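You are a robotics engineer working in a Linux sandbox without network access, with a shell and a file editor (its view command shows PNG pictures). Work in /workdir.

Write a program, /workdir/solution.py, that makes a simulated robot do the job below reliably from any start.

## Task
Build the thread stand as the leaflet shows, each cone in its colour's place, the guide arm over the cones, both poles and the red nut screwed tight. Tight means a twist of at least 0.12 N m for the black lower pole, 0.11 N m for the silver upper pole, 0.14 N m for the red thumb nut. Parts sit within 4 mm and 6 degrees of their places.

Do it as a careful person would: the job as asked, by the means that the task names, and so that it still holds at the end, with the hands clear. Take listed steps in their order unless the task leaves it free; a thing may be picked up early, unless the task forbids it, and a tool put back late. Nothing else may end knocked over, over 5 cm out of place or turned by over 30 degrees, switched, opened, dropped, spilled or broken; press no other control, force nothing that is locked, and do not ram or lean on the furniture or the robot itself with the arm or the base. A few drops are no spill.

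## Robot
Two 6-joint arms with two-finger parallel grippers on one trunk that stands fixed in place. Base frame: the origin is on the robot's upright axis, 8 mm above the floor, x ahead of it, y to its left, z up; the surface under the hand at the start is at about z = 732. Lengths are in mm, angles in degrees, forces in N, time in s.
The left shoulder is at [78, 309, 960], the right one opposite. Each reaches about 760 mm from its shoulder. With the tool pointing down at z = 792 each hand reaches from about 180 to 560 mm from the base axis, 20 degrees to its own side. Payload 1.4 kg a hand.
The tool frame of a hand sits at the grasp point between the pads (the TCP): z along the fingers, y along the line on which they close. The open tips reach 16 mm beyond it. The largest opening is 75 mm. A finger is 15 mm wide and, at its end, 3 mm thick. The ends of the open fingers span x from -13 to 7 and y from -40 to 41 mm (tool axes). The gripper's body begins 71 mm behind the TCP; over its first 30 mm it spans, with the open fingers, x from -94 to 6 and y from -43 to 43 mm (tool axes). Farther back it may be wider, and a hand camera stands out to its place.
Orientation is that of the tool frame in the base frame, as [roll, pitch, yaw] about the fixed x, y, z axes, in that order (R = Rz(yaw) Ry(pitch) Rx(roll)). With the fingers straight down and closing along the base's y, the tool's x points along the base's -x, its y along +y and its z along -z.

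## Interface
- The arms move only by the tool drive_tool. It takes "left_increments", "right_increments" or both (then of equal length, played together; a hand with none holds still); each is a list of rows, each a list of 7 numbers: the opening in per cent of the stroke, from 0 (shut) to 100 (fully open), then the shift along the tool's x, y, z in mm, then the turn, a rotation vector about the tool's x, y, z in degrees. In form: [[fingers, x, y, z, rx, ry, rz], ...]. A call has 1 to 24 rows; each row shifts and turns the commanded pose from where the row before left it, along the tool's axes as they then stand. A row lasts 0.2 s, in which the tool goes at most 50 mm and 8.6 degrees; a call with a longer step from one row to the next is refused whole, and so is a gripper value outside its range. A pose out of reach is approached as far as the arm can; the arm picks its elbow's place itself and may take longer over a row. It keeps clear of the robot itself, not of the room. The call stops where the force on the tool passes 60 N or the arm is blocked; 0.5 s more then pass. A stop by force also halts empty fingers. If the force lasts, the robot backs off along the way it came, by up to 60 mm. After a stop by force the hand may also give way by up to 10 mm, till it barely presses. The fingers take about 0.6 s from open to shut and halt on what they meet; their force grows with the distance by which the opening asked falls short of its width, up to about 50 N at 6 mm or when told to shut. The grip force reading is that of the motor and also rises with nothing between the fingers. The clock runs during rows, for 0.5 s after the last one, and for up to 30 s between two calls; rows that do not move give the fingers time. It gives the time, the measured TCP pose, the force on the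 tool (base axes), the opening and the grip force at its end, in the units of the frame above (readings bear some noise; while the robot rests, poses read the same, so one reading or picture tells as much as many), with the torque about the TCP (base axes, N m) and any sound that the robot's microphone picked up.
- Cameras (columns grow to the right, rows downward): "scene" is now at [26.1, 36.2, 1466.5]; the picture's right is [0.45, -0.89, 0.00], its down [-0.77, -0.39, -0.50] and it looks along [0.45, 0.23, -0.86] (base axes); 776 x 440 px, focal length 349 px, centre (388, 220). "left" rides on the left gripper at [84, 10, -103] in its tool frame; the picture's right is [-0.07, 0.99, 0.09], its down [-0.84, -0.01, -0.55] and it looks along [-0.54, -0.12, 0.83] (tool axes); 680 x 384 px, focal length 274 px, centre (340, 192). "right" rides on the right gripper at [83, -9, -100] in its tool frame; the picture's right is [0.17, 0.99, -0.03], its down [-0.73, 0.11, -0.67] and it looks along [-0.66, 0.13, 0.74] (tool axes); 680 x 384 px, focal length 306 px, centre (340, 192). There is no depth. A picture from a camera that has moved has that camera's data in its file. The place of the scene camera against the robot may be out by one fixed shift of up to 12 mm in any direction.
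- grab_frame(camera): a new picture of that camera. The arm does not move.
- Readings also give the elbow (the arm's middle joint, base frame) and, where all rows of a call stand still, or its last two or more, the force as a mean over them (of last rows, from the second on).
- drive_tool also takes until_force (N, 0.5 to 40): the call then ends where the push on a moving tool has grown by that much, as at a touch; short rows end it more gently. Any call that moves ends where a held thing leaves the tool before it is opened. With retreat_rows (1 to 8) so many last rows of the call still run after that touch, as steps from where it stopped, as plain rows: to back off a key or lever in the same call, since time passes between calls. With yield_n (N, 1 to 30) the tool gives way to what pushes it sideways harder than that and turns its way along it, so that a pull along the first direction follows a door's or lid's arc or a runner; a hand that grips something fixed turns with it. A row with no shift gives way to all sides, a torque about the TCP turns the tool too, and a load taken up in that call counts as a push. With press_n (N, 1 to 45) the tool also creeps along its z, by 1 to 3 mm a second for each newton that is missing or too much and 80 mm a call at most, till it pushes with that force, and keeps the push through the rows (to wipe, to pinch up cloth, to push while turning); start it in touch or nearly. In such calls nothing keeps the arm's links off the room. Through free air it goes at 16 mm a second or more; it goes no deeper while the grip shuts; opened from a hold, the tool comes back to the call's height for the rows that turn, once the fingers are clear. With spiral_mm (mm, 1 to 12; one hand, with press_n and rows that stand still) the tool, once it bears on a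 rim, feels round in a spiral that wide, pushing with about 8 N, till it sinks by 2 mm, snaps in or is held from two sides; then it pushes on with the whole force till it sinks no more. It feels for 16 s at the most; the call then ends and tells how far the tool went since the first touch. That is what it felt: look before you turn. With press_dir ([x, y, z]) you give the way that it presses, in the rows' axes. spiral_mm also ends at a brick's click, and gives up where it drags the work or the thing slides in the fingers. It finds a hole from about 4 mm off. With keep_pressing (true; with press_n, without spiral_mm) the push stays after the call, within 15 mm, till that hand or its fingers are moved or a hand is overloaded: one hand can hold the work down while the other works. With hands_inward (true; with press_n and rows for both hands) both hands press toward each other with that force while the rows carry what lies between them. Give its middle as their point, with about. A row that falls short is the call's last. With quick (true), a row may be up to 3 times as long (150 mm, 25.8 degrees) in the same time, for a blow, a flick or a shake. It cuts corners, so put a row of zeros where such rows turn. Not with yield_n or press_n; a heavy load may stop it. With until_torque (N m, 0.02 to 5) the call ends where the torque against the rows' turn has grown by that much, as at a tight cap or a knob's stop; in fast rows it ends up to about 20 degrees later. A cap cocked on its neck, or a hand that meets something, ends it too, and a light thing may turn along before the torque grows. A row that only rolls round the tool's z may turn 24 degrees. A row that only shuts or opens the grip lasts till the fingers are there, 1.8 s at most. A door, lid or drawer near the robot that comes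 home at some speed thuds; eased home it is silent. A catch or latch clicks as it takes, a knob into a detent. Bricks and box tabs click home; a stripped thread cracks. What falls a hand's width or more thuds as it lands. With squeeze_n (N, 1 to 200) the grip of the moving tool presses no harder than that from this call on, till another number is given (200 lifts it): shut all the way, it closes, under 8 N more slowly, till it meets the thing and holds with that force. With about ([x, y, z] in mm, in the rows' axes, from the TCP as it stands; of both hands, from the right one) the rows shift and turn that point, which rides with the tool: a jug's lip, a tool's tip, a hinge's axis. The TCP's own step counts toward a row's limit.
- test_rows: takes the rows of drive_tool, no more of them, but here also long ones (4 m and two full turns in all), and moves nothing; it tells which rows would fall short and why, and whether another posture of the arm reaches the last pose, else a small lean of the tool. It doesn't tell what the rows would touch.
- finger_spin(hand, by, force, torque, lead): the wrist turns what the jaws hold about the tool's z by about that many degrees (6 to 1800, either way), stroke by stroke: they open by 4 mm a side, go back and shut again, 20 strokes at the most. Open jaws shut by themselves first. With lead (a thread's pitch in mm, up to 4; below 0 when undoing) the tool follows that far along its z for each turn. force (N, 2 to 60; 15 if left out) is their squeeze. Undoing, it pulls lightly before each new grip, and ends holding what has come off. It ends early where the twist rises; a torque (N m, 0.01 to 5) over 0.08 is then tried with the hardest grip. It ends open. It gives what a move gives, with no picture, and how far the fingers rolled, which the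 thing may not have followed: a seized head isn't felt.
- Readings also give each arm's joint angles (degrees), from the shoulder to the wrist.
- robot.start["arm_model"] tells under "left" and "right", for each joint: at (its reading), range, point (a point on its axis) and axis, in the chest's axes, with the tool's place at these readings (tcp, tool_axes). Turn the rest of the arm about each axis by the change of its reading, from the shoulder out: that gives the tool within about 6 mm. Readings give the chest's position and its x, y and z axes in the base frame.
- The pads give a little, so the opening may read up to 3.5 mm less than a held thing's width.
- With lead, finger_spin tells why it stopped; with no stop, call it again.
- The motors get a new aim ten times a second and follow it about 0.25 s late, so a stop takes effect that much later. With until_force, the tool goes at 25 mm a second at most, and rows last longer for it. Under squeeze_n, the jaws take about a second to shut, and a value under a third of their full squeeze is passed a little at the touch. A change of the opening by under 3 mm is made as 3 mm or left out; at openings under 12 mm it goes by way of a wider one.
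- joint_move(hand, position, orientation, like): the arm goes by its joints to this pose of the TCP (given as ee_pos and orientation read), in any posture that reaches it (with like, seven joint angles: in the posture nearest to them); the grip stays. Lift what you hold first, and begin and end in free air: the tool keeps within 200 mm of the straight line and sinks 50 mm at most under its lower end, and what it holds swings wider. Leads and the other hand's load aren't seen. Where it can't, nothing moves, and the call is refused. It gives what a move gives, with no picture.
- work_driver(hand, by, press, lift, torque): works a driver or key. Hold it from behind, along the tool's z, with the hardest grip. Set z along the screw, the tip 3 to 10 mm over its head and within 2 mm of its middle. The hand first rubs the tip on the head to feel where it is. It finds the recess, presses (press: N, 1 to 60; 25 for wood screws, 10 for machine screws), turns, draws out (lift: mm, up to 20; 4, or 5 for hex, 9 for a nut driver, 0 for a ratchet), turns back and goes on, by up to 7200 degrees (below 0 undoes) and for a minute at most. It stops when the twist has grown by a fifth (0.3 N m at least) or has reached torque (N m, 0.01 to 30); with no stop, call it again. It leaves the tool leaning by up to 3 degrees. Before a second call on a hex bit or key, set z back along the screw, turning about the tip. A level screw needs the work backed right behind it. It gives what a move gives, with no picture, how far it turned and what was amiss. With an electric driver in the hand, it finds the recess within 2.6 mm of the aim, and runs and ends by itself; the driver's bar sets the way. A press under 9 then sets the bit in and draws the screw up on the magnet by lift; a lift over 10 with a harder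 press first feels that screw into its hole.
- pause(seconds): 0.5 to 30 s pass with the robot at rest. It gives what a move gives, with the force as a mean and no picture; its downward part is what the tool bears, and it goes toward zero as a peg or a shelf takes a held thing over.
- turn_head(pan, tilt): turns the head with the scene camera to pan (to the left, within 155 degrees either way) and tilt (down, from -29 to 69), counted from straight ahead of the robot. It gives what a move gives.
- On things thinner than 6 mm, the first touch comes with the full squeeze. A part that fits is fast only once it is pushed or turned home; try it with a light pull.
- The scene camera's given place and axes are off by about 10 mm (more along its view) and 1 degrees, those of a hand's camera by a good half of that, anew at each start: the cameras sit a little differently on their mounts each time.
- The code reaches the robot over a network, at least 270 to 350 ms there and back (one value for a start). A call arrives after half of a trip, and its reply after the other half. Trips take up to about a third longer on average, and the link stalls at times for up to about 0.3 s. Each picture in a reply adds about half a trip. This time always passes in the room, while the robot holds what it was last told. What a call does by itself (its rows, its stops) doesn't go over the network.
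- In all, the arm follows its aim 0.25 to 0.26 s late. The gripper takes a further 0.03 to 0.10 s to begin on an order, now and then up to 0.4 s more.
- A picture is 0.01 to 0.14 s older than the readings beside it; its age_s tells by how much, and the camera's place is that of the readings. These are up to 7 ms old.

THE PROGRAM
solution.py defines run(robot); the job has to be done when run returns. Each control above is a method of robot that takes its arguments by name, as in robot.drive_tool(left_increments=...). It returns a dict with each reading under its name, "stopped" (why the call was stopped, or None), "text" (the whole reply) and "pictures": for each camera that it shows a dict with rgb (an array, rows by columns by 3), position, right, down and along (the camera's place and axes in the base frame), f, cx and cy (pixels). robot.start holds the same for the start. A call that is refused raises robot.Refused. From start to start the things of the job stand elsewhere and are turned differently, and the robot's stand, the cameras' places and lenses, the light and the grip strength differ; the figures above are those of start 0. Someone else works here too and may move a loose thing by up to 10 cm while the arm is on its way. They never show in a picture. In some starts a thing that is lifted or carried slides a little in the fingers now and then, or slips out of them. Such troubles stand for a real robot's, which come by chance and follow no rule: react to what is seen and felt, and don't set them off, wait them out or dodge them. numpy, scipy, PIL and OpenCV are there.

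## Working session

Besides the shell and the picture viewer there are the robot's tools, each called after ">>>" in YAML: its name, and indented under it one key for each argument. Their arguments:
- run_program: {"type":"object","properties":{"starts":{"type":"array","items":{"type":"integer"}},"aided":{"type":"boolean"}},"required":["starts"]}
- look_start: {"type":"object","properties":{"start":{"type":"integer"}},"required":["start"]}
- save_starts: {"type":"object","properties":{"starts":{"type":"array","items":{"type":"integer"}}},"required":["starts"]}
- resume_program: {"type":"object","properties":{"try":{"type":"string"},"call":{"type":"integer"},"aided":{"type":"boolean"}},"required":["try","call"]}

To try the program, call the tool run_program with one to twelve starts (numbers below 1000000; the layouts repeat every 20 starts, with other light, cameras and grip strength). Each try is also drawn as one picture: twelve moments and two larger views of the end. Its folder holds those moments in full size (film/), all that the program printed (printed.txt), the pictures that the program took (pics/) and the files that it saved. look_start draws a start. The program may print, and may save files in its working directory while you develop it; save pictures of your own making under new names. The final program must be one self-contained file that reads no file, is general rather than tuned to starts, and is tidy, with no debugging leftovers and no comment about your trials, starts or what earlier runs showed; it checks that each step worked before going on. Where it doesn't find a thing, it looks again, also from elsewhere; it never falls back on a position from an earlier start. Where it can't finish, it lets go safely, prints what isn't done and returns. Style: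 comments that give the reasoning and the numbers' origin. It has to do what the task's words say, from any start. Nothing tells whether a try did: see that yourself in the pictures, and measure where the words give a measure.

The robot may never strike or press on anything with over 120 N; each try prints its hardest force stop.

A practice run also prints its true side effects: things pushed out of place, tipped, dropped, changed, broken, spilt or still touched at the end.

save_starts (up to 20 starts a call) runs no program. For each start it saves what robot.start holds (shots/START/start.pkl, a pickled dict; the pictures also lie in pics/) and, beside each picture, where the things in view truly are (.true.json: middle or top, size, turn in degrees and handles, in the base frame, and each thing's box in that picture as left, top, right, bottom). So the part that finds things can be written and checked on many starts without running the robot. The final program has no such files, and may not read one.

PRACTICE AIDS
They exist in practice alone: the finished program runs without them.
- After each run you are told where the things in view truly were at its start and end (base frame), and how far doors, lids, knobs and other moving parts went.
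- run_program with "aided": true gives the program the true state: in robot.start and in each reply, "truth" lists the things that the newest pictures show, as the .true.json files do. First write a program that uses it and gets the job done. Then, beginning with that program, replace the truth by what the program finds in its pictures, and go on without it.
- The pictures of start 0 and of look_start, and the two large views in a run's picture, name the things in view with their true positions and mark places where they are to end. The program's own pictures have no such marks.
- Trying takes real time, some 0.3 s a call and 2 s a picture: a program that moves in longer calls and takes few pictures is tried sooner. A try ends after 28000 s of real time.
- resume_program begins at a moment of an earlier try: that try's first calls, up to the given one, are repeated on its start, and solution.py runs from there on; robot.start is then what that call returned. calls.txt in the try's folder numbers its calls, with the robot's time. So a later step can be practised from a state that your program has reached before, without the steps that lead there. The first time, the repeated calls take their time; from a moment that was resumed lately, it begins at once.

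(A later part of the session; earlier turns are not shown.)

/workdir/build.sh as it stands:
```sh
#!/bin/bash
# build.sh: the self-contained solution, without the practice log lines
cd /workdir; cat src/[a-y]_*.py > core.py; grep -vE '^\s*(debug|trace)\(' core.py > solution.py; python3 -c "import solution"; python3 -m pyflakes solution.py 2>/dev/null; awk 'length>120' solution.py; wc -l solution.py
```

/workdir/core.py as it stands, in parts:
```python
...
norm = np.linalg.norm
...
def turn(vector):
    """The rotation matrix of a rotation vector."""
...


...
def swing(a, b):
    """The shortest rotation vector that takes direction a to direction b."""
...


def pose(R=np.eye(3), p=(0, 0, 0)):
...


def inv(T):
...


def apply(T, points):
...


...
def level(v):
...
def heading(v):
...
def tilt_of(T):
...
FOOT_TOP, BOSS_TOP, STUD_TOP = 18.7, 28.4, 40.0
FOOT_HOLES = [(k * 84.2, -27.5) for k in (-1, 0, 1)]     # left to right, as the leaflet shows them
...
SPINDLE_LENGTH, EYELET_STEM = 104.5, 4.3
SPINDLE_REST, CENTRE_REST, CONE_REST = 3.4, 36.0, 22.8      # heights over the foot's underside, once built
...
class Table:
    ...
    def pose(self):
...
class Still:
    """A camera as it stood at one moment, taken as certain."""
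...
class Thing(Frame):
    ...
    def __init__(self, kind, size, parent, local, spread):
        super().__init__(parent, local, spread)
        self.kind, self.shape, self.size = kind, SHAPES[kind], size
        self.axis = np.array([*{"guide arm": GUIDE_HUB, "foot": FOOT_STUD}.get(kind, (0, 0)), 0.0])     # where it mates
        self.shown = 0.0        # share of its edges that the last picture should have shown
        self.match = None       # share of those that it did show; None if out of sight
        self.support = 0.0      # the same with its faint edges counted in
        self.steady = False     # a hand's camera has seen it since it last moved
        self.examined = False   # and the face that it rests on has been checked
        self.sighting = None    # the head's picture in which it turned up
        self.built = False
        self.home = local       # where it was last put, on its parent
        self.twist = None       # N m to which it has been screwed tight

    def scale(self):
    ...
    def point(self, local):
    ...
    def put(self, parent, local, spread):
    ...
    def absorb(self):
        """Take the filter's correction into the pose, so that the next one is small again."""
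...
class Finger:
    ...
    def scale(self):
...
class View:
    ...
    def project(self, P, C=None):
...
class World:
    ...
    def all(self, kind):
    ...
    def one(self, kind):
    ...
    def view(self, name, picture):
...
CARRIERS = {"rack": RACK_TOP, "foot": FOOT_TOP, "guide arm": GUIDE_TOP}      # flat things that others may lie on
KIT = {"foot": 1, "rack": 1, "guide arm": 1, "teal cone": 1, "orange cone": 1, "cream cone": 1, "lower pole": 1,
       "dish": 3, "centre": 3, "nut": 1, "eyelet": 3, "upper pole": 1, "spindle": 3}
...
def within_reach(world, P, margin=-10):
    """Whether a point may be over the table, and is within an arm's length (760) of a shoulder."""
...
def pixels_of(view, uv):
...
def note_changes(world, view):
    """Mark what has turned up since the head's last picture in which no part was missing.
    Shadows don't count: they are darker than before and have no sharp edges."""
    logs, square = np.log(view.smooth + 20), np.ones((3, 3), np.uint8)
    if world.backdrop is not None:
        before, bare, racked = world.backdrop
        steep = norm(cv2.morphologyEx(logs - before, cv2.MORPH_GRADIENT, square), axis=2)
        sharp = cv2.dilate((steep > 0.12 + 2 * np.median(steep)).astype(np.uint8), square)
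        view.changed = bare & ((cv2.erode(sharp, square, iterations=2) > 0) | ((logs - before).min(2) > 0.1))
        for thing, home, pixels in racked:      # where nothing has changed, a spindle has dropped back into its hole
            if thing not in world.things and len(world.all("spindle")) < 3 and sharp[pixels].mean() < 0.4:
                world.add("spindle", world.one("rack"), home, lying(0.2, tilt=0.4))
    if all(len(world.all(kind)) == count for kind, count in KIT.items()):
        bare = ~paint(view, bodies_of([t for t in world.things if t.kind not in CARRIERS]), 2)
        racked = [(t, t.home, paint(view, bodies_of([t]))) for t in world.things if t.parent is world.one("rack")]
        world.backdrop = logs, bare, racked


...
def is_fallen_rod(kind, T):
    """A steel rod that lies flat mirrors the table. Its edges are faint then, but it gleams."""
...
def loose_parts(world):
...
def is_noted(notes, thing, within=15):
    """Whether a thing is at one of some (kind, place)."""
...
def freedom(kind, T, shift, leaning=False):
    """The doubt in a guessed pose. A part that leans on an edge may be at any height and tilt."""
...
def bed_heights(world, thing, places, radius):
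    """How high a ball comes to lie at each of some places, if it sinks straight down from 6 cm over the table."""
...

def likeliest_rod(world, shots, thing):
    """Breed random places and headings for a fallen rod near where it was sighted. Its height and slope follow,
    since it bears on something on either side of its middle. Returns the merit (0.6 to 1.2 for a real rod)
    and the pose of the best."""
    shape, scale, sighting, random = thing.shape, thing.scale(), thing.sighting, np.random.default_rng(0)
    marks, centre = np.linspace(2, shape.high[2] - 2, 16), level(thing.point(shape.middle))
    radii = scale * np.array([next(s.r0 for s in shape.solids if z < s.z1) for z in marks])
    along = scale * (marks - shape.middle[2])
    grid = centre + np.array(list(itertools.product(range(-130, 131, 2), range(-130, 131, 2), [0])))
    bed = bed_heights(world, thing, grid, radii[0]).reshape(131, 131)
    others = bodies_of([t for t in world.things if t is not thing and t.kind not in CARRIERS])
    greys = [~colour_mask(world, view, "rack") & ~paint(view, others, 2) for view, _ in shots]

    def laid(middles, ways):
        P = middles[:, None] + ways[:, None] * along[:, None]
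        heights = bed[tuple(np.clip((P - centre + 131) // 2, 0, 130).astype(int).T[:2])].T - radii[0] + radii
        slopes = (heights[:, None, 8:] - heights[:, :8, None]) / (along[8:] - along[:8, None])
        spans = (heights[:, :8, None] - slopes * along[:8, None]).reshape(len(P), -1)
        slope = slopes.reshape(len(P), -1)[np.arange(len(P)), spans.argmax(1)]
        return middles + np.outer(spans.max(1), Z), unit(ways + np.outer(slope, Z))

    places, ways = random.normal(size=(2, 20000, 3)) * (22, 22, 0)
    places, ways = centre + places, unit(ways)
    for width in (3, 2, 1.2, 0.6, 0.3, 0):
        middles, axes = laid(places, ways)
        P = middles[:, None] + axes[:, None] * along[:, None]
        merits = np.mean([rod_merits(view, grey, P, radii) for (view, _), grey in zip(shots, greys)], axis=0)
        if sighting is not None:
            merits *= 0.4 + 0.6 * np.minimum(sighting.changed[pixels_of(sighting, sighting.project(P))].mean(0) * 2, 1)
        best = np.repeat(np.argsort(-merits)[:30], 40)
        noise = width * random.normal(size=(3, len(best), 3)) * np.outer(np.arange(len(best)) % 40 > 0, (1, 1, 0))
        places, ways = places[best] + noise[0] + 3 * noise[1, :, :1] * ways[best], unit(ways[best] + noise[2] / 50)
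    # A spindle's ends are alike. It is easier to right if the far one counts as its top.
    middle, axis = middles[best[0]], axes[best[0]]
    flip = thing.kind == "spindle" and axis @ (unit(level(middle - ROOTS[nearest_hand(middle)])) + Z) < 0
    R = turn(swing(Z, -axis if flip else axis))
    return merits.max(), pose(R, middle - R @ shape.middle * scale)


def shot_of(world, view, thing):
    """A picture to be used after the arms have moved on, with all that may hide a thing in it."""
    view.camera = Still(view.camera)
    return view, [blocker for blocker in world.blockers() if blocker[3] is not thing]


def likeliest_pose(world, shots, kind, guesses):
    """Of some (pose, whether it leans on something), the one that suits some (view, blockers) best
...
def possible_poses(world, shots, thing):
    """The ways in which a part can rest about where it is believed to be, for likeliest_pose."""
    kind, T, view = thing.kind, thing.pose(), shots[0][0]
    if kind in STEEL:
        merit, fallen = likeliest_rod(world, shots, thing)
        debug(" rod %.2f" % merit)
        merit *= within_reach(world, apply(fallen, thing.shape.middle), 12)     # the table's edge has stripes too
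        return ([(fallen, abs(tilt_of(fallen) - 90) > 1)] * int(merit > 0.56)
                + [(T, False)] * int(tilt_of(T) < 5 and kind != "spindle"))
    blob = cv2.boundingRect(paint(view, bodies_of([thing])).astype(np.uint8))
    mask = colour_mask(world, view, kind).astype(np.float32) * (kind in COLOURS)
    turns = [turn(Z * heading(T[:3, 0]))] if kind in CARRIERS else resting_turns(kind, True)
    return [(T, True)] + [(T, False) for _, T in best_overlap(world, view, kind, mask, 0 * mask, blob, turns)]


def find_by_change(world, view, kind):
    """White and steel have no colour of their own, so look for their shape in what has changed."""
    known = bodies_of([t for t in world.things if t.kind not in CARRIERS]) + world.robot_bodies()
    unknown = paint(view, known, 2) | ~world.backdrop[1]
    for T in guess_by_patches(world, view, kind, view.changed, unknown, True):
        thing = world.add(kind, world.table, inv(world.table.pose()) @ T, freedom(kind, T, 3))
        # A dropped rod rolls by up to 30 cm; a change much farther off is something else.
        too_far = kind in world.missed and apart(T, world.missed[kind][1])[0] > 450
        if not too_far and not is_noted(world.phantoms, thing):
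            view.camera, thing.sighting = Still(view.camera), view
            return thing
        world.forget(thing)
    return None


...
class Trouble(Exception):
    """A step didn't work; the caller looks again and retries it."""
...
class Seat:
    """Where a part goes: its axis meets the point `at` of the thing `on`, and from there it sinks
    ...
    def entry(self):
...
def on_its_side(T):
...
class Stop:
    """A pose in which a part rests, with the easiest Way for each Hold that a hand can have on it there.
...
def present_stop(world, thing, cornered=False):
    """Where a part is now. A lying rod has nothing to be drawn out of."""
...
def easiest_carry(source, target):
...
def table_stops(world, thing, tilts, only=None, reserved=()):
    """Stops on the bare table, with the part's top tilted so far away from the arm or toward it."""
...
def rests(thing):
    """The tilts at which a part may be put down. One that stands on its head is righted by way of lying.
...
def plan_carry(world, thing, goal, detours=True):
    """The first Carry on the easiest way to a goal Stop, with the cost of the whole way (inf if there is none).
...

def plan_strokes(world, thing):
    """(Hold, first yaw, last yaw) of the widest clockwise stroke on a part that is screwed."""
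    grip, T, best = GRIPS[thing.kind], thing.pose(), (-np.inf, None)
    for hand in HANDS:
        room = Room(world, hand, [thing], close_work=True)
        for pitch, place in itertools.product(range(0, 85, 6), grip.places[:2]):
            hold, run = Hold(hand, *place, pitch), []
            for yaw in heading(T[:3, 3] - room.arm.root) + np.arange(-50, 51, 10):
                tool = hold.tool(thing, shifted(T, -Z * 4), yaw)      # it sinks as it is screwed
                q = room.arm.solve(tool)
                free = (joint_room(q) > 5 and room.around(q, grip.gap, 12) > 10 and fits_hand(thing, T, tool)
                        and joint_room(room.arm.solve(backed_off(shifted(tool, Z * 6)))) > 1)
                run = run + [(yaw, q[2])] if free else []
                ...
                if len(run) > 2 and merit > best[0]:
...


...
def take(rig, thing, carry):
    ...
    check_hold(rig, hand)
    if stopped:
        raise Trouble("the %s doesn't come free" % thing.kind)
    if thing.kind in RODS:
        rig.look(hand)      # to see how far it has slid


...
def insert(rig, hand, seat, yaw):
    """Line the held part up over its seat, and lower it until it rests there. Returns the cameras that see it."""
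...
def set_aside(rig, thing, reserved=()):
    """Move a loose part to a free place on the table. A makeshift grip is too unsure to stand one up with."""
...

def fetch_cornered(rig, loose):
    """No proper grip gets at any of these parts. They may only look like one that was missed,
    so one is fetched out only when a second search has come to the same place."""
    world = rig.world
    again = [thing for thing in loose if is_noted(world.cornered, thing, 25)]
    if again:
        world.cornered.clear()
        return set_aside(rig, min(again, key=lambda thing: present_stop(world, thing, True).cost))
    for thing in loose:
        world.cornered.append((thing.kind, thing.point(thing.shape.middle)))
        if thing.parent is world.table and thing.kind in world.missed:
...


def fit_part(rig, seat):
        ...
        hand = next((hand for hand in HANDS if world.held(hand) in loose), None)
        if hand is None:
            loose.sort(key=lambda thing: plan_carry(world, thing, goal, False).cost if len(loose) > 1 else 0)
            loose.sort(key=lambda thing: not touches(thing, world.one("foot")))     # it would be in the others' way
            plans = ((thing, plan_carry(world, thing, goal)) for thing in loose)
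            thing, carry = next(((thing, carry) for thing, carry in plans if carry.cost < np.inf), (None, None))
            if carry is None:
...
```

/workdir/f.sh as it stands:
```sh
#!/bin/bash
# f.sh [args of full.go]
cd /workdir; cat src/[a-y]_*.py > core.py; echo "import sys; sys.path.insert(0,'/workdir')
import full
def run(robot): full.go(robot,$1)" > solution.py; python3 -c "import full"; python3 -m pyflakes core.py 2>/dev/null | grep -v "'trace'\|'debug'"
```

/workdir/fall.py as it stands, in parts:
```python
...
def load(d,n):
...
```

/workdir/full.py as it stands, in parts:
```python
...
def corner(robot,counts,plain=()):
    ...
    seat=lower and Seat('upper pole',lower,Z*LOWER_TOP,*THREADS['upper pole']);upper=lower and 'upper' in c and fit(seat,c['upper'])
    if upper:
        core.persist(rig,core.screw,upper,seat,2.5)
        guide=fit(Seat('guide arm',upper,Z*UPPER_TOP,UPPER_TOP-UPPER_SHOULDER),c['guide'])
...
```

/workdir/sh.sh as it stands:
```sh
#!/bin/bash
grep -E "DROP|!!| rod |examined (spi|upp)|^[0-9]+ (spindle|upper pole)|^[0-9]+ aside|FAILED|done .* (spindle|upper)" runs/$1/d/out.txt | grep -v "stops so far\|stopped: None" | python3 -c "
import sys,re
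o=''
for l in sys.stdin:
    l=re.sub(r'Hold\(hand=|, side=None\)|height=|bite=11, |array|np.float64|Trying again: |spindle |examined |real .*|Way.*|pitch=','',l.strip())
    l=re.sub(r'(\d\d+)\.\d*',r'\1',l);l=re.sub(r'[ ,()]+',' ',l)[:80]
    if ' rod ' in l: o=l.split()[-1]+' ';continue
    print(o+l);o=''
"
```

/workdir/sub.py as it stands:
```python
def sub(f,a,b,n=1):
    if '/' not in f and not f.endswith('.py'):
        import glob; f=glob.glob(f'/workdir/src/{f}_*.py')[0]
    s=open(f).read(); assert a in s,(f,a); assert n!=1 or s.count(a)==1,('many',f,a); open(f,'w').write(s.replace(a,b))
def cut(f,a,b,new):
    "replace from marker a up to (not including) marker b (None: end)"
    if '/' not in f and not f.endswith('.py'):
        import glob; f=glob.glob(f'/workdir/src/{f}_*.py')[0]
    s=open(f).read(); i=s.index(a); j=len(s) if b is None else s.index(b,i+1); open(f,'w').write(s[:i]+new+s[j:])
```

```bash
cd /workdir && cat > /tmp/e.py <<'EOF'
from sub import *
sub('e','''def likeliest_rod(world, shots, thing):''','''def near_rims(world, places):
    """Which places lie within 13 mm of a straight edge of the foot or the rack, seen from above."""
    near = np.zeros(len(places), bool)
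    for board in world.all("foot") + world.all("rack"):
        for line, _ in board.shape.lines:
            a, b = map(level, board.point(line))
            share = np.clip((places - a) @ (b - a) / norm(b - a) ** 2, 0, 1)
            near |= norm(a + np.outer(share, b - a) - places, axis=1) < 13
    return near


def likeliest_rod(world, shots, thing):''')
sub('e','''    since it bears on something on either side of its middle. Returns the merit (0.6 to 1.2 for a real rod)
    and the pose of the best."""''','''    since it bears on something on either side of its middle. A board's gleaming rim can pass for a rod, so poses
    along one don't count. Returns the merit (0.45 to 1.2 for a real rod) and the pose of the best."""''')
sub('e','''    bed = bed_heights(world, thing, grid, radii[0]).reshape(131, 131)
''','''    bed, rims = bed_heights(world, thing, grid, radii[0]), near_rims(world, grid)
''')
sub('e','''    def laid(middles, ways):
''','''    def cells(P):
        return np.clip((P - centre + 131) // 2, 0, 130).astype(int) @ (131, 1, 0)

    def laid(middles, ways):
''')
sub('e','''bed[tuple(np.clip((P - centre + 131) // 2, 0, 130).astype(int).T[:2])].T - radii[0]''','''bed[cells(P)] - radii[0]''')
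sub('e','''        if sighting is not None:
            merits *= 0.4''','''        merits *= rims[cells(P)].mean(1) < 0.6
        if sighting is not None:
            merits *= 0.4''')
cut('e','''    # A spindle's ends are alike. It is easier''','''def shot_of''','''    R = turn(swing(Z, axes[best[0]]))
    return merits.max(), pose(R, middles[best[0]] - R @ shape.middle * scale)


''')
EOF
PYTHONPATH=. python3 /tmp/e.py && cat src/[a-y]_*.py > core.py && cat > re.tmp <<'EOF'
import sys,glob;sys.path[:0]=['/workdir']
import core;core.debug=lambda *a:None
from dv import *
R={625:(196,230,355,431,481,518,554),639:(230,316,343,353),622:(200,232,305,339),627:(190,222,294,381,417,445,449,490,519),630:(176,215,290),633:(265,298,365)}
for f in sorted(glob.glob('/tmp/rd/*.pkl'))[int(sys.argv[1])::2]:
    w,shots,t=pickle.load(open(f,'rb'));s,n=map(int,f[8:-4].split('_'))
    m,T=likeliest_rod(w,shots,t);sup,T2,_=likeliest_pose(w,shots,t.kind,[(T,abs(tilt_of(T)-90)>1)])
    P=apply(T,np.outer(np.linspace(2,102,16),Z));sg=t.sighting
    ch=sg.changed[pixels_of(sg,sg.project(P))].mean() if sg is not None else -1
    print('R' if n in R[s] else 'P',s,n,'%.2f %.2f ch %.1f'%(m,sup,ch),*apply(T,t.shape.middle).round().astype(int),round(tilt_of(T)),'' if within_reach(w,apply(T,t.shape.middle),12) else 'edge',flush=True)
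EOF
mv re.tmp rv.py; export OMP_NUM_THREADS=1; time (python3 rv.py 0 > o1.txt 2>&1 & python3 rv.py 1 > o2.txt 2>&1; wait); cat o1.txt o2.txt | sort -k1,1 -k4,4n | paste - - | cut -c1-120
```

```text
P 627 470 0.20 0.45 ch 0.1 516 -28 737 90 	P 633 440 0.23 0.41 ch 0.3 499 190 755 101 
P 633 450 0.23 0.34 ch 0.4 504 197 757 102 	P 639 476 0.28 0.55 ch 0.4 486 140 754 101 
P 622 487 0.29 0.00 ch 0.0 571 -72 762 89 	P 627 371 0.30 0.39 ch 0.8 296 -375 737 90 
P 630 358 0.30 0.47 ch -1.0 472 99 751 86 	P 627 350 0.31 0.50 ch -1.0 546 -270 737 90 
P 639 508 0.31 0.48 ch 0.6 429 212 762 88 	P 639 518 0.31 0.60 ch 0.4 489 135 754 100 
P 622 436 0.32 0.54 ch 0.0 380 138 746 89 	P 639 465 0.32 0.60 ch -1.0 498 125 746 92 
P 633 467 0.33 0.41 ch -1.0 542 270 749 94 	P 633 429 0.34 0.30 ch -1.0 574 322 748 87 
P 633 481 0.34 0.50 ch -1.0 515 219 749 94 	P 633 420 0.38 0.38 ch -1.0 655 121 745 90 
P 622 446 0.40 0.59 ch 0.0 391 163 746 90 	P 627 458 0.41 0.40 ch -1.0 387 -260 738 88 
P 627 481 0.42 0.47 ch -1.0 606 -405 736 90 	P 622 408 0.43 0.46 ch -1.0 483 45 742 90 
P 625 441 0.44 0.56 ch -1.0 405 -184 738 90 	P 622 496 0.45 0.41 ch -1.0 477 47 743 92 
P 622 350 0.47 0.53 ch -1.0 479 45 742 90 	P 627 359 0.62 0.51 ch -1.0 604 -184 737 90 
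P 630 372 0.65 0.46 ch -1.0 487 -278 748 90 	P 622 528 0.66 0.54 ch 0.3 390 162 746 90 
P 630 443 0.66 0.45 ch 0.4 582 -199 748 90 	P 630 400 0.67 0.53 ch -1.0 573 -207 756 80 
P 630 433 0.68 0.61 ch 0.5 581 -211 748 90 	P 639 362 0.71 0.66 ch -1.0 550 -1 745 90 
P 639 419 0.72 0.59 ch -1.0 552 -1 745 90 	P 625 450 0.73 0.85 ch -1.0 496 -152 738 90 
P 622 538 0.74 0.55 ch 0.3 395 174 746 90 	P 622 483 0.84 0.54 ch 0.6 234 312 742 90 edge
P 630 386 0.88 0.57 ch -1.0 377 151 751 91 	R 639 343 0.44 0.44 ch 0.5 567 2 745 90 
R 639 353 0.49 0.41 ch 0.4 571 2 745 90 	R 627 449 0.50 0.65 ch 0.5 502 -278 736 90 
R 627 445 0.52 0.61 ch 0.5 489 -273 736 90 	R 622 339 0.54 0.77 ch -1.0 333 -274 742 90 
R 625 431 0.55 0.80 ch 0.9 489 -151 738 90 	R 627 490 0.57 0.56 ch -1.0 500 -272 736 90 
R 627 381 0.59 0.72 ch -1.0 541 -8 750 75 	R 627 417 0.62 0.67 ch -1.0 375 -315 736 90 
R 627 519 0.62 0.68 ch -1.0 368 -313 736 90 	R 625 481 0.63 0.67 ch 0.9 487 -151 738 90 
R 627 222 0.66 0.65 ch -1.0 349 -38 737 90 	R 633 298 0.66 0.57 ch -1.0 358 307 745 90 
R 639 316 0.69 0.67 ch -1.0 309 -285 745 90 	R 622 232 0.71 0.50 ch -1.0 341 2 742 90 
R 625 554 0.71 0.55 ch -1.0 368 54 738 90 	R 625 230 0.72 0.58 ch -1.0 367 55 738 90 
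R 625 518 0.73 0.60 ch -1.0 374 65 738 90 	R 630 215 0.73 0.64 ch -1.0 285 0 748 90 
R 625 196 0.74 0.58 ch 0.9 485 -126 757 90 	R 627 294 0.75 0.59 ch 0.9 539 -5 750 75 
R 630 290 0.84 0.72 ch 0.8 696 49 748 90 	R 625 355 0.88 0.52 ch 1.0 449 -227 759 90 
R 633 365 0.90 0.73 ch 0.4 753 63 745 90 	R 622 305 0.95 0.64 ch 1.0 471 71 760 90 
R 633 265 1.01 0.61 ch 1.0 615 284 765 90 	R 622 200 1.02 0.72 ch 1.0 482 198 760 90 
R 627 190 1.05 0.41 ch 1.0 493 194 756 90 	R 639 230 1.10 0.57 ch 1.0 569 8 756 102 
R 630 176 1.11 0.59 ch 1.0 530 97 765 90 	
real	0m27.318s
user	0m47.923s
sys	0m2.519s
```

```bash
cd /workdir && cat > /tmp/e.py <<'EOF'
from sub import *
sub('e','''of a straight edge of the foot or the rack, seen from above."""''','''of a straight edge of a flat thing on the table, seen from above."""''')
sub('e','''    for board in world.all("foot") + world.all("rack"):
''','''    for board in (t for t in world.things if t.kind in CARRIERS and t.parent is world.table):
''')
sub('e','int(merit > 0.56)','int(merit > (0.42 if thing.vouched else 0.56))')
sub('e','''            view.camera, thing.sighting = Still(view.camera), view
''','''            view.camera, thing.sighting, thing.vouched = Still(view.camera), view, True
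''')
sub('c','''        self.built = False
''','''        self.vouched = False    # more than its looks speak for it: it has turned up, or has been in a hand
        self.built = False
''')
sub('i','''    if stopped:
        raise Trouble("the %s doesn't come free" % thing.kind)
''','''    if stopped:
        raise Trouble("the %s doesn't come free" % thing.kind)
    thing.vouched = True
''')
sub('e','''    """Mark what has turned up since the head's last picture in which no part was missing.
''','''    """Mark what has turned up since the head's last picture in which no part was missing and no rod lay about.
''')
sub('e','''    if all(len(world.all(kind)) == count for kind, count in KIT.items()):
''','''    complete = all(len(world.all(kind)) == count for kind, count in KIT.items())
    if complete and not any(is_fallen_rod(t.kind, t.pose()) for t in loose_parts(world)):
''')
cut('j','def fetch_cornered','    for thing in loose:\n        world.cornered','''def fetch_cornered(rig, loose):
    """No proper grip gets at any of these parts. They may only look like one that was missed, so one is
    fetched out only if something vouches for it, or when a second search has come to the same place."""
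    world = rig.world
    real = [thing for thing in loose if thing.vouched or is_noted(world.cornered, thing, 25)]
    if real:
        thing = min(real, key=lambda thing: present_stop(world, thing, True).cost)
        thing.vouched, world.cornered = False, []
        return set_aside(rig, thing)
''')
sub('h','''def plan_strokes(world, thing):''','''def choose_top(world, spindle, goal):
    """A lying spindle's ends are alike. The one that makes for the easier way to a goal Stop counts as its top."""
    def cost(local):
        spindle.local = spindle.home = local
        return plan_carry(world, spindle, goal).cost

    spindle.absorb()
    reverse = spindle.local @ pose(turn(X * 180), Z * SPINDLE_LENGTH * spindle.scale())
    spindle.local = spindle.home = min((spindle.local, reverse), key=cost)


def plan_strokes(world, thing):''')
sub('j','''        if hand is None:
            loose.sort(key=lambda thing: plan_carry''','''        if hand is None:
            for thing in loose:
                if kind == "spindle" and on_its_side(thing.pose()):
                    choose_top(world, thing, goal)
            loose.sort(key=lambda thing: plan_carry''')
EOF
PYTHONPATH=. python3 /tmp/e.py && cat src/[a-y]_*.py > core.py && cat > rw.py <<'EOF'
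import sys,glob;sys.path[:0]=['/workdir']
import core;core.debug=lambda *a:None
from dv import *
for c in sys.argv[1:]:
    w,shots,t=pickle.load(open(f'/tmp/rd/{c}.pkl','rb'));t.vouched=True
    sup,T,le=likeliest_pose(w,shots,t.kind,possible_poses(w,shots,t));t.put(w.table,inv(w.table.pose())@T,0.25*freedom(t.kind,T,5,le))
    foot=w.one('foot');o=[];t0=time.process_time()
    for at in FOOT_HOLES:
        seat=Seat('spindle',foot,(*at,FOOT_TOP),FOOT_TOP-SPINDLE_REST)
        if any(s.built and norm(level(s.pose()[:3,3]-seat.entry()))<9 for s in w.all('spindle')): continue
        goal=Stop(w,t,seat.pose(t,seat.free),seat.free+18);choose_top(w,t,goal);o.append('%.0f'%plan_carry(w,t,goal).cost)
    src=present_stop(w,t,True)
    car=min([easiest_carry(src,s).cost for s in table_stops(w,t,rests(t)[-1:],src.ways)],default=np.inf)
    print(c,*t.point(t.shape.middle).round(),'head %.0f'%heading(t.pose()[:3,2]),o,'src %.0f cornered %.0f %.0f'%(present_stop(w,t).cost,src.cost,car),'t %.0f'%(time.process_time()-t0),flush=True)
EOF
export OMP_NUM_THREADS=1; time (python3 rw.py 630_290 625_518 639_353 > o1.txt 2>&1 & python3 rw.py 633_365 627_294 622_339 > o2.txt 2>&1; wait); cat o1.txt o2.txt | cut -c1-150
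```

```text
630_290 692.0 49.0 748.0 head -99 ['inf', 'inf'] src inf cornered inf inf t 6
625_518 370.0 61.0 738.0 head 142 ['80'] src 44 cornered 44 90 t 29
639_353 572.0 3.0 745.0 head 18 ['102', '205'] src 48 cornered 48 95 t 65
633_365 753.0 64.0 745.0 head 88 ['inf', 'inf'] src inf cornered inf inf t 6
627_294 538.0 -10.0 751.0 head 86 ['230', '225'] src 56 cornered 36 83 t 30
622_339 332.0 -278.0 742.0 head 4 ['62', '63'] src 47 cornered 47 93 t 32
real	1m46.192s
user	2m53.523s
sys	0m0.599s
```

```bash
cd /workdir && rm -rf /tmp/rd/050_* && python3 - <<'EOF'
s=open('full.py').read()
s=s.replace("    if upper:\n","    if upper and 'guide' in c:\n")
open('full.py','w').write(s)
EOF
./build.sh && python3 lint.py; ./f.sh; cat > solution.py <<'EOF'
import sys; sys.path.insert(0,'/workdir')
import full
def run(robot): full.corner(robot,dict(lower=0,spindle=[1,1,0],centre=[],cone=[],upper=1))
EOF
```

```text
3119 solution.py
unused globals []
```

>>> run_program:
  starts: [625,639,622,628,636]
  aided: true

```text
start 625: the program ran to its end; ended at 2294 s after 1148 calls; force stops 0; side effects: none; picture: runs/051_start625/film.png
truly, at the start (base frame, mm): steel spindle middle [416.0, -225.0, 792.0], turned 64.0 degrees; black cone dish middle [374.0, 553.0, 740.0], turned 104.0 degrees; white cone centre middle [356.0, 151.0, 746.0], turned 78.0 degrees; cream thread cone middle [323.0, 381.0, 785.0], turned -160.0 degrees; steel spindle middle [411.0, -273.0, 792.0], turned 61.0 degrees; black cone dish middle [488.0, 509.0, 740.0], turned 167.0 degrees; white cone centre middle [635.0, 126.0, 746.0], turned -72.0 degrees; orange thread cone middle [527.0, 282.0, 785.0], turned 123.0 degrees; steel spindle middle [405.0, -320.0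, 792.0], turned 51.0 degrees; black cone dish middle [641.0, 478.0, 740.0], turned -98.0 degrees; white cone centre middle [556.0, 348.0, 746.0], turned -150.0 degrees; teal thread cone middle [464.0, 348.0, 785.0], turned 148.0 degrees; green guide arm middle [357.0, -47.0, 741.0], turned -94.0 degrees; pink thread eyelet middle [264.0, -130.0, 739.0], turned 150.0 degrees; pink thread eyelet middle [620.0, -199.0, 739.0], turned -26.0 degrees; pink thread eyelet middle [569.0, -232.0, 739.0], turned -65.0 degrees
truly, at the end (base frame, mm): steel spindle middle [424.0, -244.0, 792.0], turned 67.0 degrees; black cone dish middle [374.0, 553.0, 740.0], turned 104.0 degrees; white cone centre middle [356.0, 151.0, 746.0], turned 78.0 degrees; cream thread cone middle [323.0, 381.0, 785.0], turned -160.0 degrees; steel spindle middle [527.0, 85.0, 788.0], turned 104.0 degrees; black cone dish middle [488.0, 509.0, 740.0], turned 167.0 degrees; white cone centre middle [635.0, 126.0, 746.0], turned -72.0 degrees; orange thread cone middle [527.0, 282.0, 785.0], turned 123.0 degrees; steel spindle middle [507.0, 3.0, 788.0], turned -60.0 degrees; black cone dish middle [641.0, 478.0, 740.0], turned -98.0 degrees; white cone centre middle [556.0, 348.0, 746.0], turned -150.0 degrees; teal thread cone middle [464.0, 348.0, 785.0], turned 148.0 degrees; green guide arm middle [357.0, -47.0, 741.0], turned -94.0 degrees; pink thread eyelet middle [264.0, -130.0, 739.0], turned 150.0 degrees; pink thread eyelet middle [620.0, -199.0, 739.0], turned -26.0 degrees; pink thread eyelet middle [569.0, -232.0, 739.0], turned -65.0 degrees
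failed 839 spindle Trouble("the spindle doesn't find its seat")
failed 1144 upper pole Trouble('the hand met something beside the upper pole')

start 639: the program ran to its end; ended at 1765 s after 832 calls; force stops 0; side effects: none; picture: runs/051_start639/film.png
truly, at the start (base frame, mm): steel spindle middle [519.0, -103.0, 802.0], turned -3.0 degrees; black cone dish middle [361.0, 664.0, 750.0], turned -102.0 degrees; white cone centre middle [393.0, 487.0, 756.0], turned 83.0 degrees; teal thread cone middle [584.0, 381.0, 795.0], turned -135.0 degrees; steel spindle middle [492.0, -143.0, 802.0], turned 81.0 degrees; black cone dish middle [508.0, 627.0, 750.0], turned 48.0 degrees; white cone centre middle [332.0, 412.0, 756.0], turned 69.0 degrees; cream thread cone middle [483.0, 488.0, 795.0], turned -46.0 degrees; steel spindle middle [465.0, -183.0, 802.0], turned -13.0 degrees; black cone dish middle [627.0, 657.0, 750.0], turned 119.0 degrees; white cone centre middle [421.0, 408.0, 756.0], turned -96.0 degrees; orange thread cone middle [580.0, 475.0, 795.0], turned -75.0 degrees; green guide arm middle [339.0, 258.0, 751.0], turned -95.0 degrees; pink thread eyelet middle [557.0, -52.0, 748.0], turned -53.0 degrees; pink thread eyelet middle [355.0, 55.0, 748.0], turned -7.0 degrees; pink thread eyelet middle [300.0, -26.0, 748.0], turned -60.0 degrees
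truly, at the end (base frame, mm): steel spindle middle [523.0, 143.0, 798.0], turned -58.0 degrees; black cone dish middle [361.0, 664.0, 750.0], turned -102.0 degrees; white cone centre middle [393.0, 487.0, 756.0], turned 83.0 degrees; teal thread cone middle [584.0, 381.0, 795.0], turned -135.0 degrees; steel spindle middle [465.0, 206.0, 798.0], turned 118.0 degrees; black cone dish middle [508.0, 627.0, 750.0], turned 48.0 degrees; white cone centre middle [332.0, 412.0, 756.0], turned 69.0 degrees; cream thread cone middle [483.0, 488.0, 795.0], turned -46.0 degrees; steel spindle middle [581.0, 81.0, 798.0], turned -110.0 degrees; black cone dish middle [627.0, 657.0, 750.0], turned 119.0 degrees; white cone centre middle [421.0, 408.0, 756.0], turned -96.0 degrees; orange thread cone middle [580.0, 475.0, 795.0], turned -75.0 degrees; green guide arm middle [339.0, 258.0, 751.0], turned -95.0 degrees; black lower pole middle [577.0, 195.0, 839.0], turned -2.0 degrees; silver upper pole middle [577.0, 195.0, 964.0], turned -87.0 degrees; red thumb nut middle [407.0, -182.0, 771.0], turned -135.0 degrees

start 622: the program ran to its end; ended at 1131 s after 555 calls; force stops 0; side effects: none; picture: runs/051_start622/film.png
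truly, at the start (base frame, mm): steel spindle middle [458.0, -99.0, 795.0], turned 79.0 degrees; black cone dish middle [296.0, 652.0, 744.0], turned -101.0 degrees; white cone centre middle [328.0, 338.0, 750.0], turned 179.0 degrees; teal thread cone middle [536.0, 478.0, 788.0], turned -7.0 degrees; steel spindle middle [487.0, -137.0, 795.0], turned -138.0 degrees; black cone dish middle [372.0, 577.0, 744.0], turned -140.0 degrees; white cone centre middle [287.0, 458.0, 750.0], turned -166.0 degrees; cream thread cone middle [444.0, 474.0, 788.0], turned -55.0 degrees; steel spindle middle [515.0, -175.0, 795.0], turned 152.0 degrees; black cone dish middle [570.0, 625.0, 744.0], turned -147.0 degrees; white cone centre middle [437.0, 362.0, 750.0], turned 143.0 degrees; orange thread cone middle [358.0, 433.0, 788.0], turned 54.0 degrees; green guide arm middle [330.0, 166.0, 745.0], turned 66.0 degrees; pink thread eyelet middle [483.0, 9.0, 743.0], turned 62.0 degrees; pink thread eyelet middle [297.0, -67.0, 743.0], turned -42.0 degrees; pink thread eyelet middle [321.0, 245.0, 743.0], turned -85.0 degrees
truly, at the end (base frame, mm): steel spindle middle [467.0, 182.0, 792.0], turned 128.0 degrees; black cone dish middle [296.0, 652.0, 744.0], turned -101.0 degrees; white cone centre middle [328.0, 338.0, 750.0], turned 179.0 degrees; teal thread cone middle [536.0, 478.0, 788.0], turned -7.0 degrees; steel spindle middle [468.0, 265.0, 792.0], turned -97.0 degrees; black cone dish middle [372.0, 577.0, 744.0], turned -140.0 degrees; white cone centre middle [287.0, 458.0, 750.0], turned -166.0 degrees; cream thread cone middle [444.0, 474.0, 788.0], turned -55.0 degrees; steel spindle middle [465.0, 99.0, 792.0], turned 128.0 degrees; black cone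 dish middle [570.0, 625.0, 744.0], turned -147.0 degrees; white cone centre middle [437.0, 362.0, 750.0], turned 143.0 degrees; orange thread cone middle [358.0, 433.0, 788.0], turned 54.0 degrees; green guide arm middle [330.0, 166.0, 745.0], turned 66.0 degrees; pink thread eyelet middle [483.0, 9.0, 743.0], turned 62.0 degrees; pink thread eyelet middle [297.0, -67.0, 743.0], turned -42.0 degrees; pink thread eyelet middle [321.0, 245.0, 743.0], turned -85.0 degrees

start 628: the program ran to its end; ended at 1830 s after 1028 calls; force stops 0; side effects: none; picture: runs/051_start628/film.png
truly, at the start (base frame, mm): steel spindle middle [491.0, -155.0, 801.0], turned -53.0 degrees; black cone dish middle [387.0, 592.0, 749.0], turned 113.0 degrees; white cone centre middle [451.0, 470.0, 755.0], turned -3.0 degrees; teal thread cone middle [568.0, 455.0, 793.0], turned 136.0 degrees; steel spindle middle [477.0, -201.0, 801.0], turned -176.0 degrees; black cone dish middle [508.0, 601.0, 749.0], turned -82.0 degrees; white cone centre middle [652.0, 270.0, 755.0], turned -61.0 degrees; cream thread cone middle [342.0, 306.0, 793.0], turned 162.0 degrees; steel spindle middle [463.0, -246.0, 801.0], turned 22.0 degrees; black cone dish middle [636.0, 595.0, 749.0], turned -60.0 degrees; white cone centre middle [637.0, 59.0, 755.0], turned 62.0 degrees; orange thread cone middle [662.0, 384.0, 793.0], turned 20.0 degrees; green guide arm middle [362.0, 162.0, 750.0], turned -95.0 degrees; pink thread eyelet middle [327.0, -244.0, 748.0], turned 72.0 degrees; pink thread eyelet middle [364.0, 119.0, 748.0], turned 176.0 degrees; pink thread eyelet middle [637.0, -78.0, 748.0], turned 64.0 degrees
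truly, at the end (base frame, mm): steel spindle middle [510.0, 190.0, 797.0], turned 114.0 degrees; black cone dish middle [387.0, 592.0, 749.0], turned 113.0 degrees; white cone centre middle [451.0, 470.0, 755.0], turned -3.0 degrees; teal thread cone middle [568.0, 455.0, 793.0], turned 136.0 degrees; steel spindle middle [508.0, 22.0, 797.0], turned -100.0 degrees; black cone dish middle [508.0, 601.0, 749.0], turned -82.0 degrees; white cone centre middle [652.0, 270.0, 755.0], turned -61.0 degrees; cream thread cone middle [342.0, 306.0, 793.0], turned 162.0 degrees; steel spindle middle [509.0, 106.0, 797.0], turned 58.0 degrees; black cone dish middle [636.0, 595.0, 749.0], turned -60.0 degrees; white cone centre middle [637.0, 59.0, 755.0], turned 62.0 degrees; orange thread cone middle [662.0, 384.0, 793.0], turned 20.0 degrees; green guide arm middle [362.0, 162.0, 750.0], turned -95.0 degrees; pink thread eyelet middle [327.0, -244.0, 748.0], turned 72.0 degrees; black lower pole middle [583.0, 105.0, 837.0], turned -73.0 degrees; silver upper pole middle [583.0, 105.0, 958.0], turned 88.0 degrees

start 636: the program ran to its end; ended at 1172 s after 548 calls; force stops 0; side effects: none; picture: runs/051_start636/film.png
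truly, at the start (base frame, mm): steel spindle middle [406.0, -237.0, 796.0], turned 84.0 degrees; black cone dish middle [458.0, 491.0, 746.0], turned 2.0 degrees; white cone centre middle [321.0, 210.0, 751.0], turned 70.0 degrees; teal thread cone middle [474.0, 324.0, 789.0], turned -180.0 degrees; steel spindle middle [401.0, -284.0, 796.0], turned 19.0 degrees; black cone dish middle [555.0, 508.0, 746.0], turned -103.0 degrees; white cone centre middle [498.0, 259.0, 751.0], turned -35.0 degrees; cream thread cone middle [593.0, 172.0, 789.0], turned -53.0 degrees; steel spindle middle [396.0, -331.0, 796.0], turned -53.0 degrees; black cone dish middle [565.0, 389.0, 746.0], turned -118.0 degrees; white cone centre middle [571.0, 278.0, 751.0], turned -170.0 degrees; orange thread cone middle [349.0, 359.0, 789.0], turned -83.0 degrees; green guide arm middle [308.0, 3.0, 747.0], turned -95.0 degrees; pink thread eyelet middle [301.0, 1.0, 749.0], turned 31.0 degrees; pink thread eyelet middle [431.0, -440.0, 744.0], turned 84.0 degrees; pink thread eyelet middle [352.0, -146.0, 744.0], turned 129.0 degrees
truly, at the end (base frame, mm): steel spindle middle [502.0, -126.0, 793.0], turned 83.0 degrees; black cone dish middle [458.0, 491.0, 746.0], turned 2.0 degrees; white cone centre middle [321.0, 210.0, 751.0], turned 70.0 degrees; teal thread cone middle [474.0, 324.0, 789.0], turned -180.0 degrees; steel spindle middle [509.0, 40.0, 793.0], turned 63.0 degrees; black cone dish middle [555.0, 508.0, 746.0], turned -103.0 degrees; white cone centre middle [498.0, 259.0, 751.0], turned -35.0 degrees; cream thread cone middle [593.0, 172.0, 789.0], turned -53.0 degrees; steel spindle middle [505.0, -43.0, 793.0], turned 128.0 degrees; black cone dish middle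 [565.0, 389.0, 746.0], turned -118.0 degrees; white cone centre middle [571.0, 278.0, 751.0], turned -170.0 degrees; orange thread cone middle [349.0, 359.0, 789.0], turned -83.0 degrees; green guide arm middle [312.0, -4.0, 747.0], turned -98.0 degrees; pink thread eyelet middle [306.0, -6.0, 749.0], turned 31.0 degrees; pink thread eyelet middle [431.0, -440.0, 744.0], turned 84.0 degrees; pink thread eyelet middle [352.0, -146.0, 744.0], turned 129.0 degrees
```

```bash
cd /workdir; cp -r src src_bak16; ./sh.sh 051_start625 | cut -c1-75 | paste - - | head -40; for s in 639 622 628 636; do echo "== $s"; grep -E "!!" runs/051_start$s/d/out.txt | grep -v "stopped: None" | sed 's/!! Trying again: //' | cut -c1-60 | paste -s -d';'; done
```

```text
192 [ 401 -224 741] 7 'left' 60 48 True	211 DROP [ 423 -195 101]
0.42 226 0.00 [ 415 -114 786] 0 False	0.21 235 0.00 [ 298 -292 737 ] 0 False
0.17 244 0.00 [ 487 -201 758] 0 False	0.31 252 0.00 [ 469 -122 737] 0 False
1.20 261 0.60 [716 412 737] [711 375 737] 90 False	261 [ 394 -271 741] 6 'right' 60 36 True
311 == done 6 fit_part t=584 	315 [ 389 -319 741] 6 'right' 60 42 True
335 DROP [494 -72 93]	1.01 346 0.40 [504 -58 755] [505 -56 756] 90 False
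346 [516 -5.61 756] 252 'right' 60 -48 [[ -0.79 0.61 0. ]	0.71 383 0.58 [371 58 737 ] [365 55 737] 90 False
383 [407 23 737] 76 'right' 60 60 True	400 !! the right arm was stopped: stopped in row 8 right hand : the held th
0.60 412 0.59 [471 83 737] [410 92 737] 90 False	412 [380 134 737] 114 'right' 60 66 True
459 == done 7 fit_part t=911 	463 !! no hand can bring the to its seat
0.22 472 0.00 [471 84 737] 0 False	0.20 480 0.00 [354 -48 790] 0 False
0.25 489 0.00 [452 7.98 737] 0 False	0.41 498 0.00 [473 85 737] 0 False
0.17 505 0.00 [ 406 -347 758] 0 False	0.75 514 0.67 [594 46 737 ] [585 50 737 ] 90 False
514 !! no hand can bring the to its seat	518 0.00 [ 353 -190 737 ] 0 False
0.79 527 0.51 [ 407 -181 748] [ 459 -255 758] 90 False	527 [ 468 -307 758] 74 'right' 85 66 True
583 !! the right hand is blocked	0.66 606 0.53 [374 61 737] [383 69 737] 90 False
606 [426 39 737] 86 'right' 85 72 True	658 !! the right hand is blocked
0.62 679 0.63 [373 56 737] [391 57 737] 90 False	679 [434 25 737] 103 'right' 85 72 True
839 FAILED the doesn't find its seat	0.19 861 upper pole 0.00 [ 487 -276 762] 0 False
0.14 869 upper pole 0.00 [ 391 -278 762] 0 False	872 upper pole 0.00 [ 387 -207 741] 0 False
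0.29 880 upper pole 0.00 [ 307 -280 741] 0 False	0.22 889 upper pole 0.26 [ 412 -307 819] [ 412 -307 818] 0 False
0.37 898 upper pole 0.00 [588 110 741] 0 False	0.24 906 upper pole 0.00 [399 360 741] 0 False
0.59 914 upper pole 0.49 [713 380 741] [704 376 741] 90 False	914 !! no hand can bring the upper pole to its seat
0.25 922 upper pole 0.00 [ 427 -279 762] 0 False	0.37 930 upper pole 0.35 [ 361 -266 819] [ 361 -266 818] 0 False
0.33 939 upper pole 0.00 [ 395 -201 770] 0 False	0.31 948 upper pole 0.00 [ 301 -309 741] 0 False
0.32 955 upper pole 0.00 [ 364 -191 741] 0 False	0.32 963 upper pole 0.00 [ 804 -455 763] 0 False
0.61 972 upper pole 0.48 [718 386 741] [706 397 741] 90 False	972 !! no hand can bring the upper pole to its seat
0.21 981 upper pole 0.00 [ 428 -317 762] 0 False	0.36 990 upper pole 0.35 [ 420 -115 798] [ 420 -115 797] 0 False
0.40 999 upper pole 0.29 [ 350 -175 798] [ 350 -175 797] 0 False	0.26 1008 upper pole 0.00 [ 363 -235 762] 0 False
0.37 1016 upper pole 0.00 [ 819 -323 765] 0 False	0.64 1025 upper pole 0.54 [712 380 741] [701 407 741] 90 False
1025 !! no hand can set the upper pole aside	1028 !! no hand can bring the upper pole to its seat
0.25 1037 upper pole 0.00 [ 410 -591 741 ] 0 False	0.19 1045 upper pole 0.00 [ 482 -294 762] 0 False
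0.31 1054 upper pole 0.00 [ 246 -272 753] 0 False	0.28 1063 upper pole 0.00 [ 299 -297 752] 0 False
1066 upper pole 0.00 [ 412 -327 762] 0 False	0.23 1074 upper pole 0.00 [ 423 -499 728] 0 False
0.42 1083 upper pole 0.00 [608 702 741] 0 False	0.62 1091 upper pole 0.55 [717 389 741] [693 347 741] 90 False
1091 !! no hand can bring the upper pole to its seat	0.24 1101 upper pole 0.00 [ 475 -313 762] 0 False
0.29 1109 upper pole 0.00 [ 315 -201 741] 0 False	0.58 1114 upper pole 0.41 [ 494 -217 741] [ 513 -295 741] 90 False
1114 !! no hand can bring the upper pole to its seat	0.31 1125 upper pole 0.00 [470 75 741] 0 False
0.20 1133 upper pole 0.30 [ 383 -281 819] [ 383 -281 818] 0 False	0.61 1138 upper pole 0.42 [ 497 -216 741] [ 515 -297 741] 90 False
1138 upper pole [ 501 -364 741] 78 'right' 70 78 True	1144 FAILED upper pole the hand met something beside the upper pole
== 639
534 no hand can bring the upper pole to its seat;629 no hand can bring the upper pole to its seat;749 the upper pole is no longer where it was
== 622
348 no hand can set the spindle aside;350 no hand can bring the spindle to its seat
== 628
704 the upper pole doesn't find its seat;857 the upper pole has turned in the fingers;888 the upper pole is no longer where it was;922 the upper pole slipped out of the fingers
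== 636
284 the spindle is no longer where it was;352 no hand can set the spindle aside
```

```bash
cd /workdir && cp new47/solution.py solution.py && cmp solution.py runs/047_start590/solution.py && echo "same as the version of batch 047" && wc -l solution.py
```

```text
same as the version of batch 047
3046 solution.py
```

>>> run_program:
  starts: [587]

```text
start 587: the program ran to its end; ended at 2324 s after 1313 calls; force stops 0; side effects: none; picture: runs/052_start587/film.png
truly, at the start (base frame, mm): steel spindle middle [485.0, -90.0, 792.0], turned 147.0 degrees; black cone dish middle [636.0, 295.0, 739.0], turned 111.0 degrees; white cone centre middle [350.0, 261.0, 745.0], turned -74.0 degrees; teal thread cone middle [551.0, 660.0, 784.0], turned -88.0 degrees; steel spindle middle [489.0, -139.0, 792.0], turned 98.0 degrees; black cone dish middle [489.0, 586.0, 739.0], turned -104.0 degrees; white cone centre middle [570.0, 410.0, 745.0], turned -36.0 degrees; cream thread cone middle [395.0, 503.0, 784.0], turned 148.0 degrees; steel spindle middle [492.0, -187.0, 792.0], turned 179.0 degrees; black cone dish middle [610.0, 497.0, 739.0], turned 148.0 degrees; white cone centre middle [458.0, 328.0, 745.0], turned -137.0 degrees; orange thread cone middle [489.0, 419.0, 784.0], turned -95.0 degrees; green guide arm middle [397.0, 75.0, 740.0], turned -103.0 degrees; pink thread eyelet middle [427.0, 0.0, 737.0], turned -86.0 degrees; pink thread eyelet middle [338.0, -146.0, 737.0], turned 4.0 degrees; black lower pole middle [570.0, -181.0, 819.0], turned 19.0 degrees
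truly, at the end (base frame, mm): black cone dish middle [481.0, 219.0, 759.0], turned 90.0 degrees; teal thread cone middle [479.0, 220.0, 808.0], turned -130.0 degrees; black cone dish middle [535.0, 152.0, 759.0], turned -86.0 degrees; cream thread cone middle [536.0, 152.0, 808.0], turned 97.0 degrees; black cone dish middle [590.0, 85.0, 759.0], turned 86.0 degrees; orange thread cone middle [592.0, 84.0, 808.0], turned -127.0 degrees; green guide arm middle [565.0, 176.0, 995.0], turned -50.0 degrees; pink thread eyelet middle [591.0, 86.0, 992.0], turned 46.0 degrees; pink thread eyelet middle [536.0, 152.0, 992.0], turned 44.0 degrees; pink thread eyelet middle [480.0, 218.0, 992.0], turned 146.0 degrees; black lower pole middle [594.0, 200.0, 827.0], turned -173.0 degrees; silver upper pole middle [594.0, 200.0, 949.0], turned -15.0 degrees; red thumb nut middle [594.0, 200.0, 1013.0], turned 43.0 degrees
The thread stand is built. Tightened to: lower pole 0.78 N m, nut 0.47 N m, upper pole 0.61 N m.
```

```bash
cd /workdir; ls -la --time-style=full-iso runs/052_start587/film.png | cut -c20-; awk '$1>=527 && $1<=590' runs/051_start625/d/out.txt | grep -v "stops so far" | cut -c1-130 | head -40
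```

```text
agent 1339697 1970-01-01 00:00:00.000000000 +0000 runs/052_start587/film.png
527  rod 0.79
527 examined spindle 0.51 [ 407.6  -181.9   748.37] (array([ 459.99, -255.93,  758.48]), 90) False
527 spindle [ 468.33 -307.75  758.48] 74 Hold(hand='right', height=85, bite=11, pitch=66, side=None) True
530 forgot [('upper pole', [463.0, -324.0])] found 14
533   approach 0.7
545 forgot [('nut', [332.0, -341.0])] found 3
554 refit spindle 2.8 mm 1.5 deg 0.24>0.57
565    hover [22.32  3.54 29.56] m 0.48 F [0.5, 2.2, 3.9] 6.6
566    lower 6 [24.92  3.99 25.24] m 0.48 F [-3.2, -1.2, 13.9] 6.6
567    stir 6 [23.83  4.05 25.56] m 0.48 F [-3.6, -1.5, 11.3] 6.6
570    rest [26.57  4.95 30.41] m 0.23 F [-0.7, 1.4, 2.8] 6.6
583 !! Trying again: the right hand is blocked
587 refit spindle 6.2 mm 2.1 deg 0.09>0.93
```

```bash
cd /workdir && awk '$1>=190 && $1<=222' runs/051_start625/d/out.txt | grep -v "stops so far" | cut -c1-130 | head -14; ls runs/051_start625/d | grep -E "o0(19|20|21)[0-9]" | tr '\n' ' '; python3 chk.py 052; python3 mont.py m.png 2 0.7 $(ls runs/051_start625/d/o0{19,20,21}[0-9].jpg 2>/dev/null | tail -4)
```

```text
190 == done 5 screw lower pole t=358 real 345 cpu 59
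192 stand moved (np.float64(2.2889759865882966), np.float64(0.8293023825245915)) 0.89>0.95
192 spindle [ 401.02 -224.16  741.55] 7 Hold(hand='left', height=60, bite=11, pitch=48, side=None) True
199   approach -1.6
211 DROP spindle [ 423.99 -195.89  101.59]
211 !! Trying again: the left arm was stopped: None
o0192.jpg o0196.jpg o0198.jpg o0200.jpg o0209.jpg o0215.jpg o0216.jpg o0217.jpg o0218.jpg 
```

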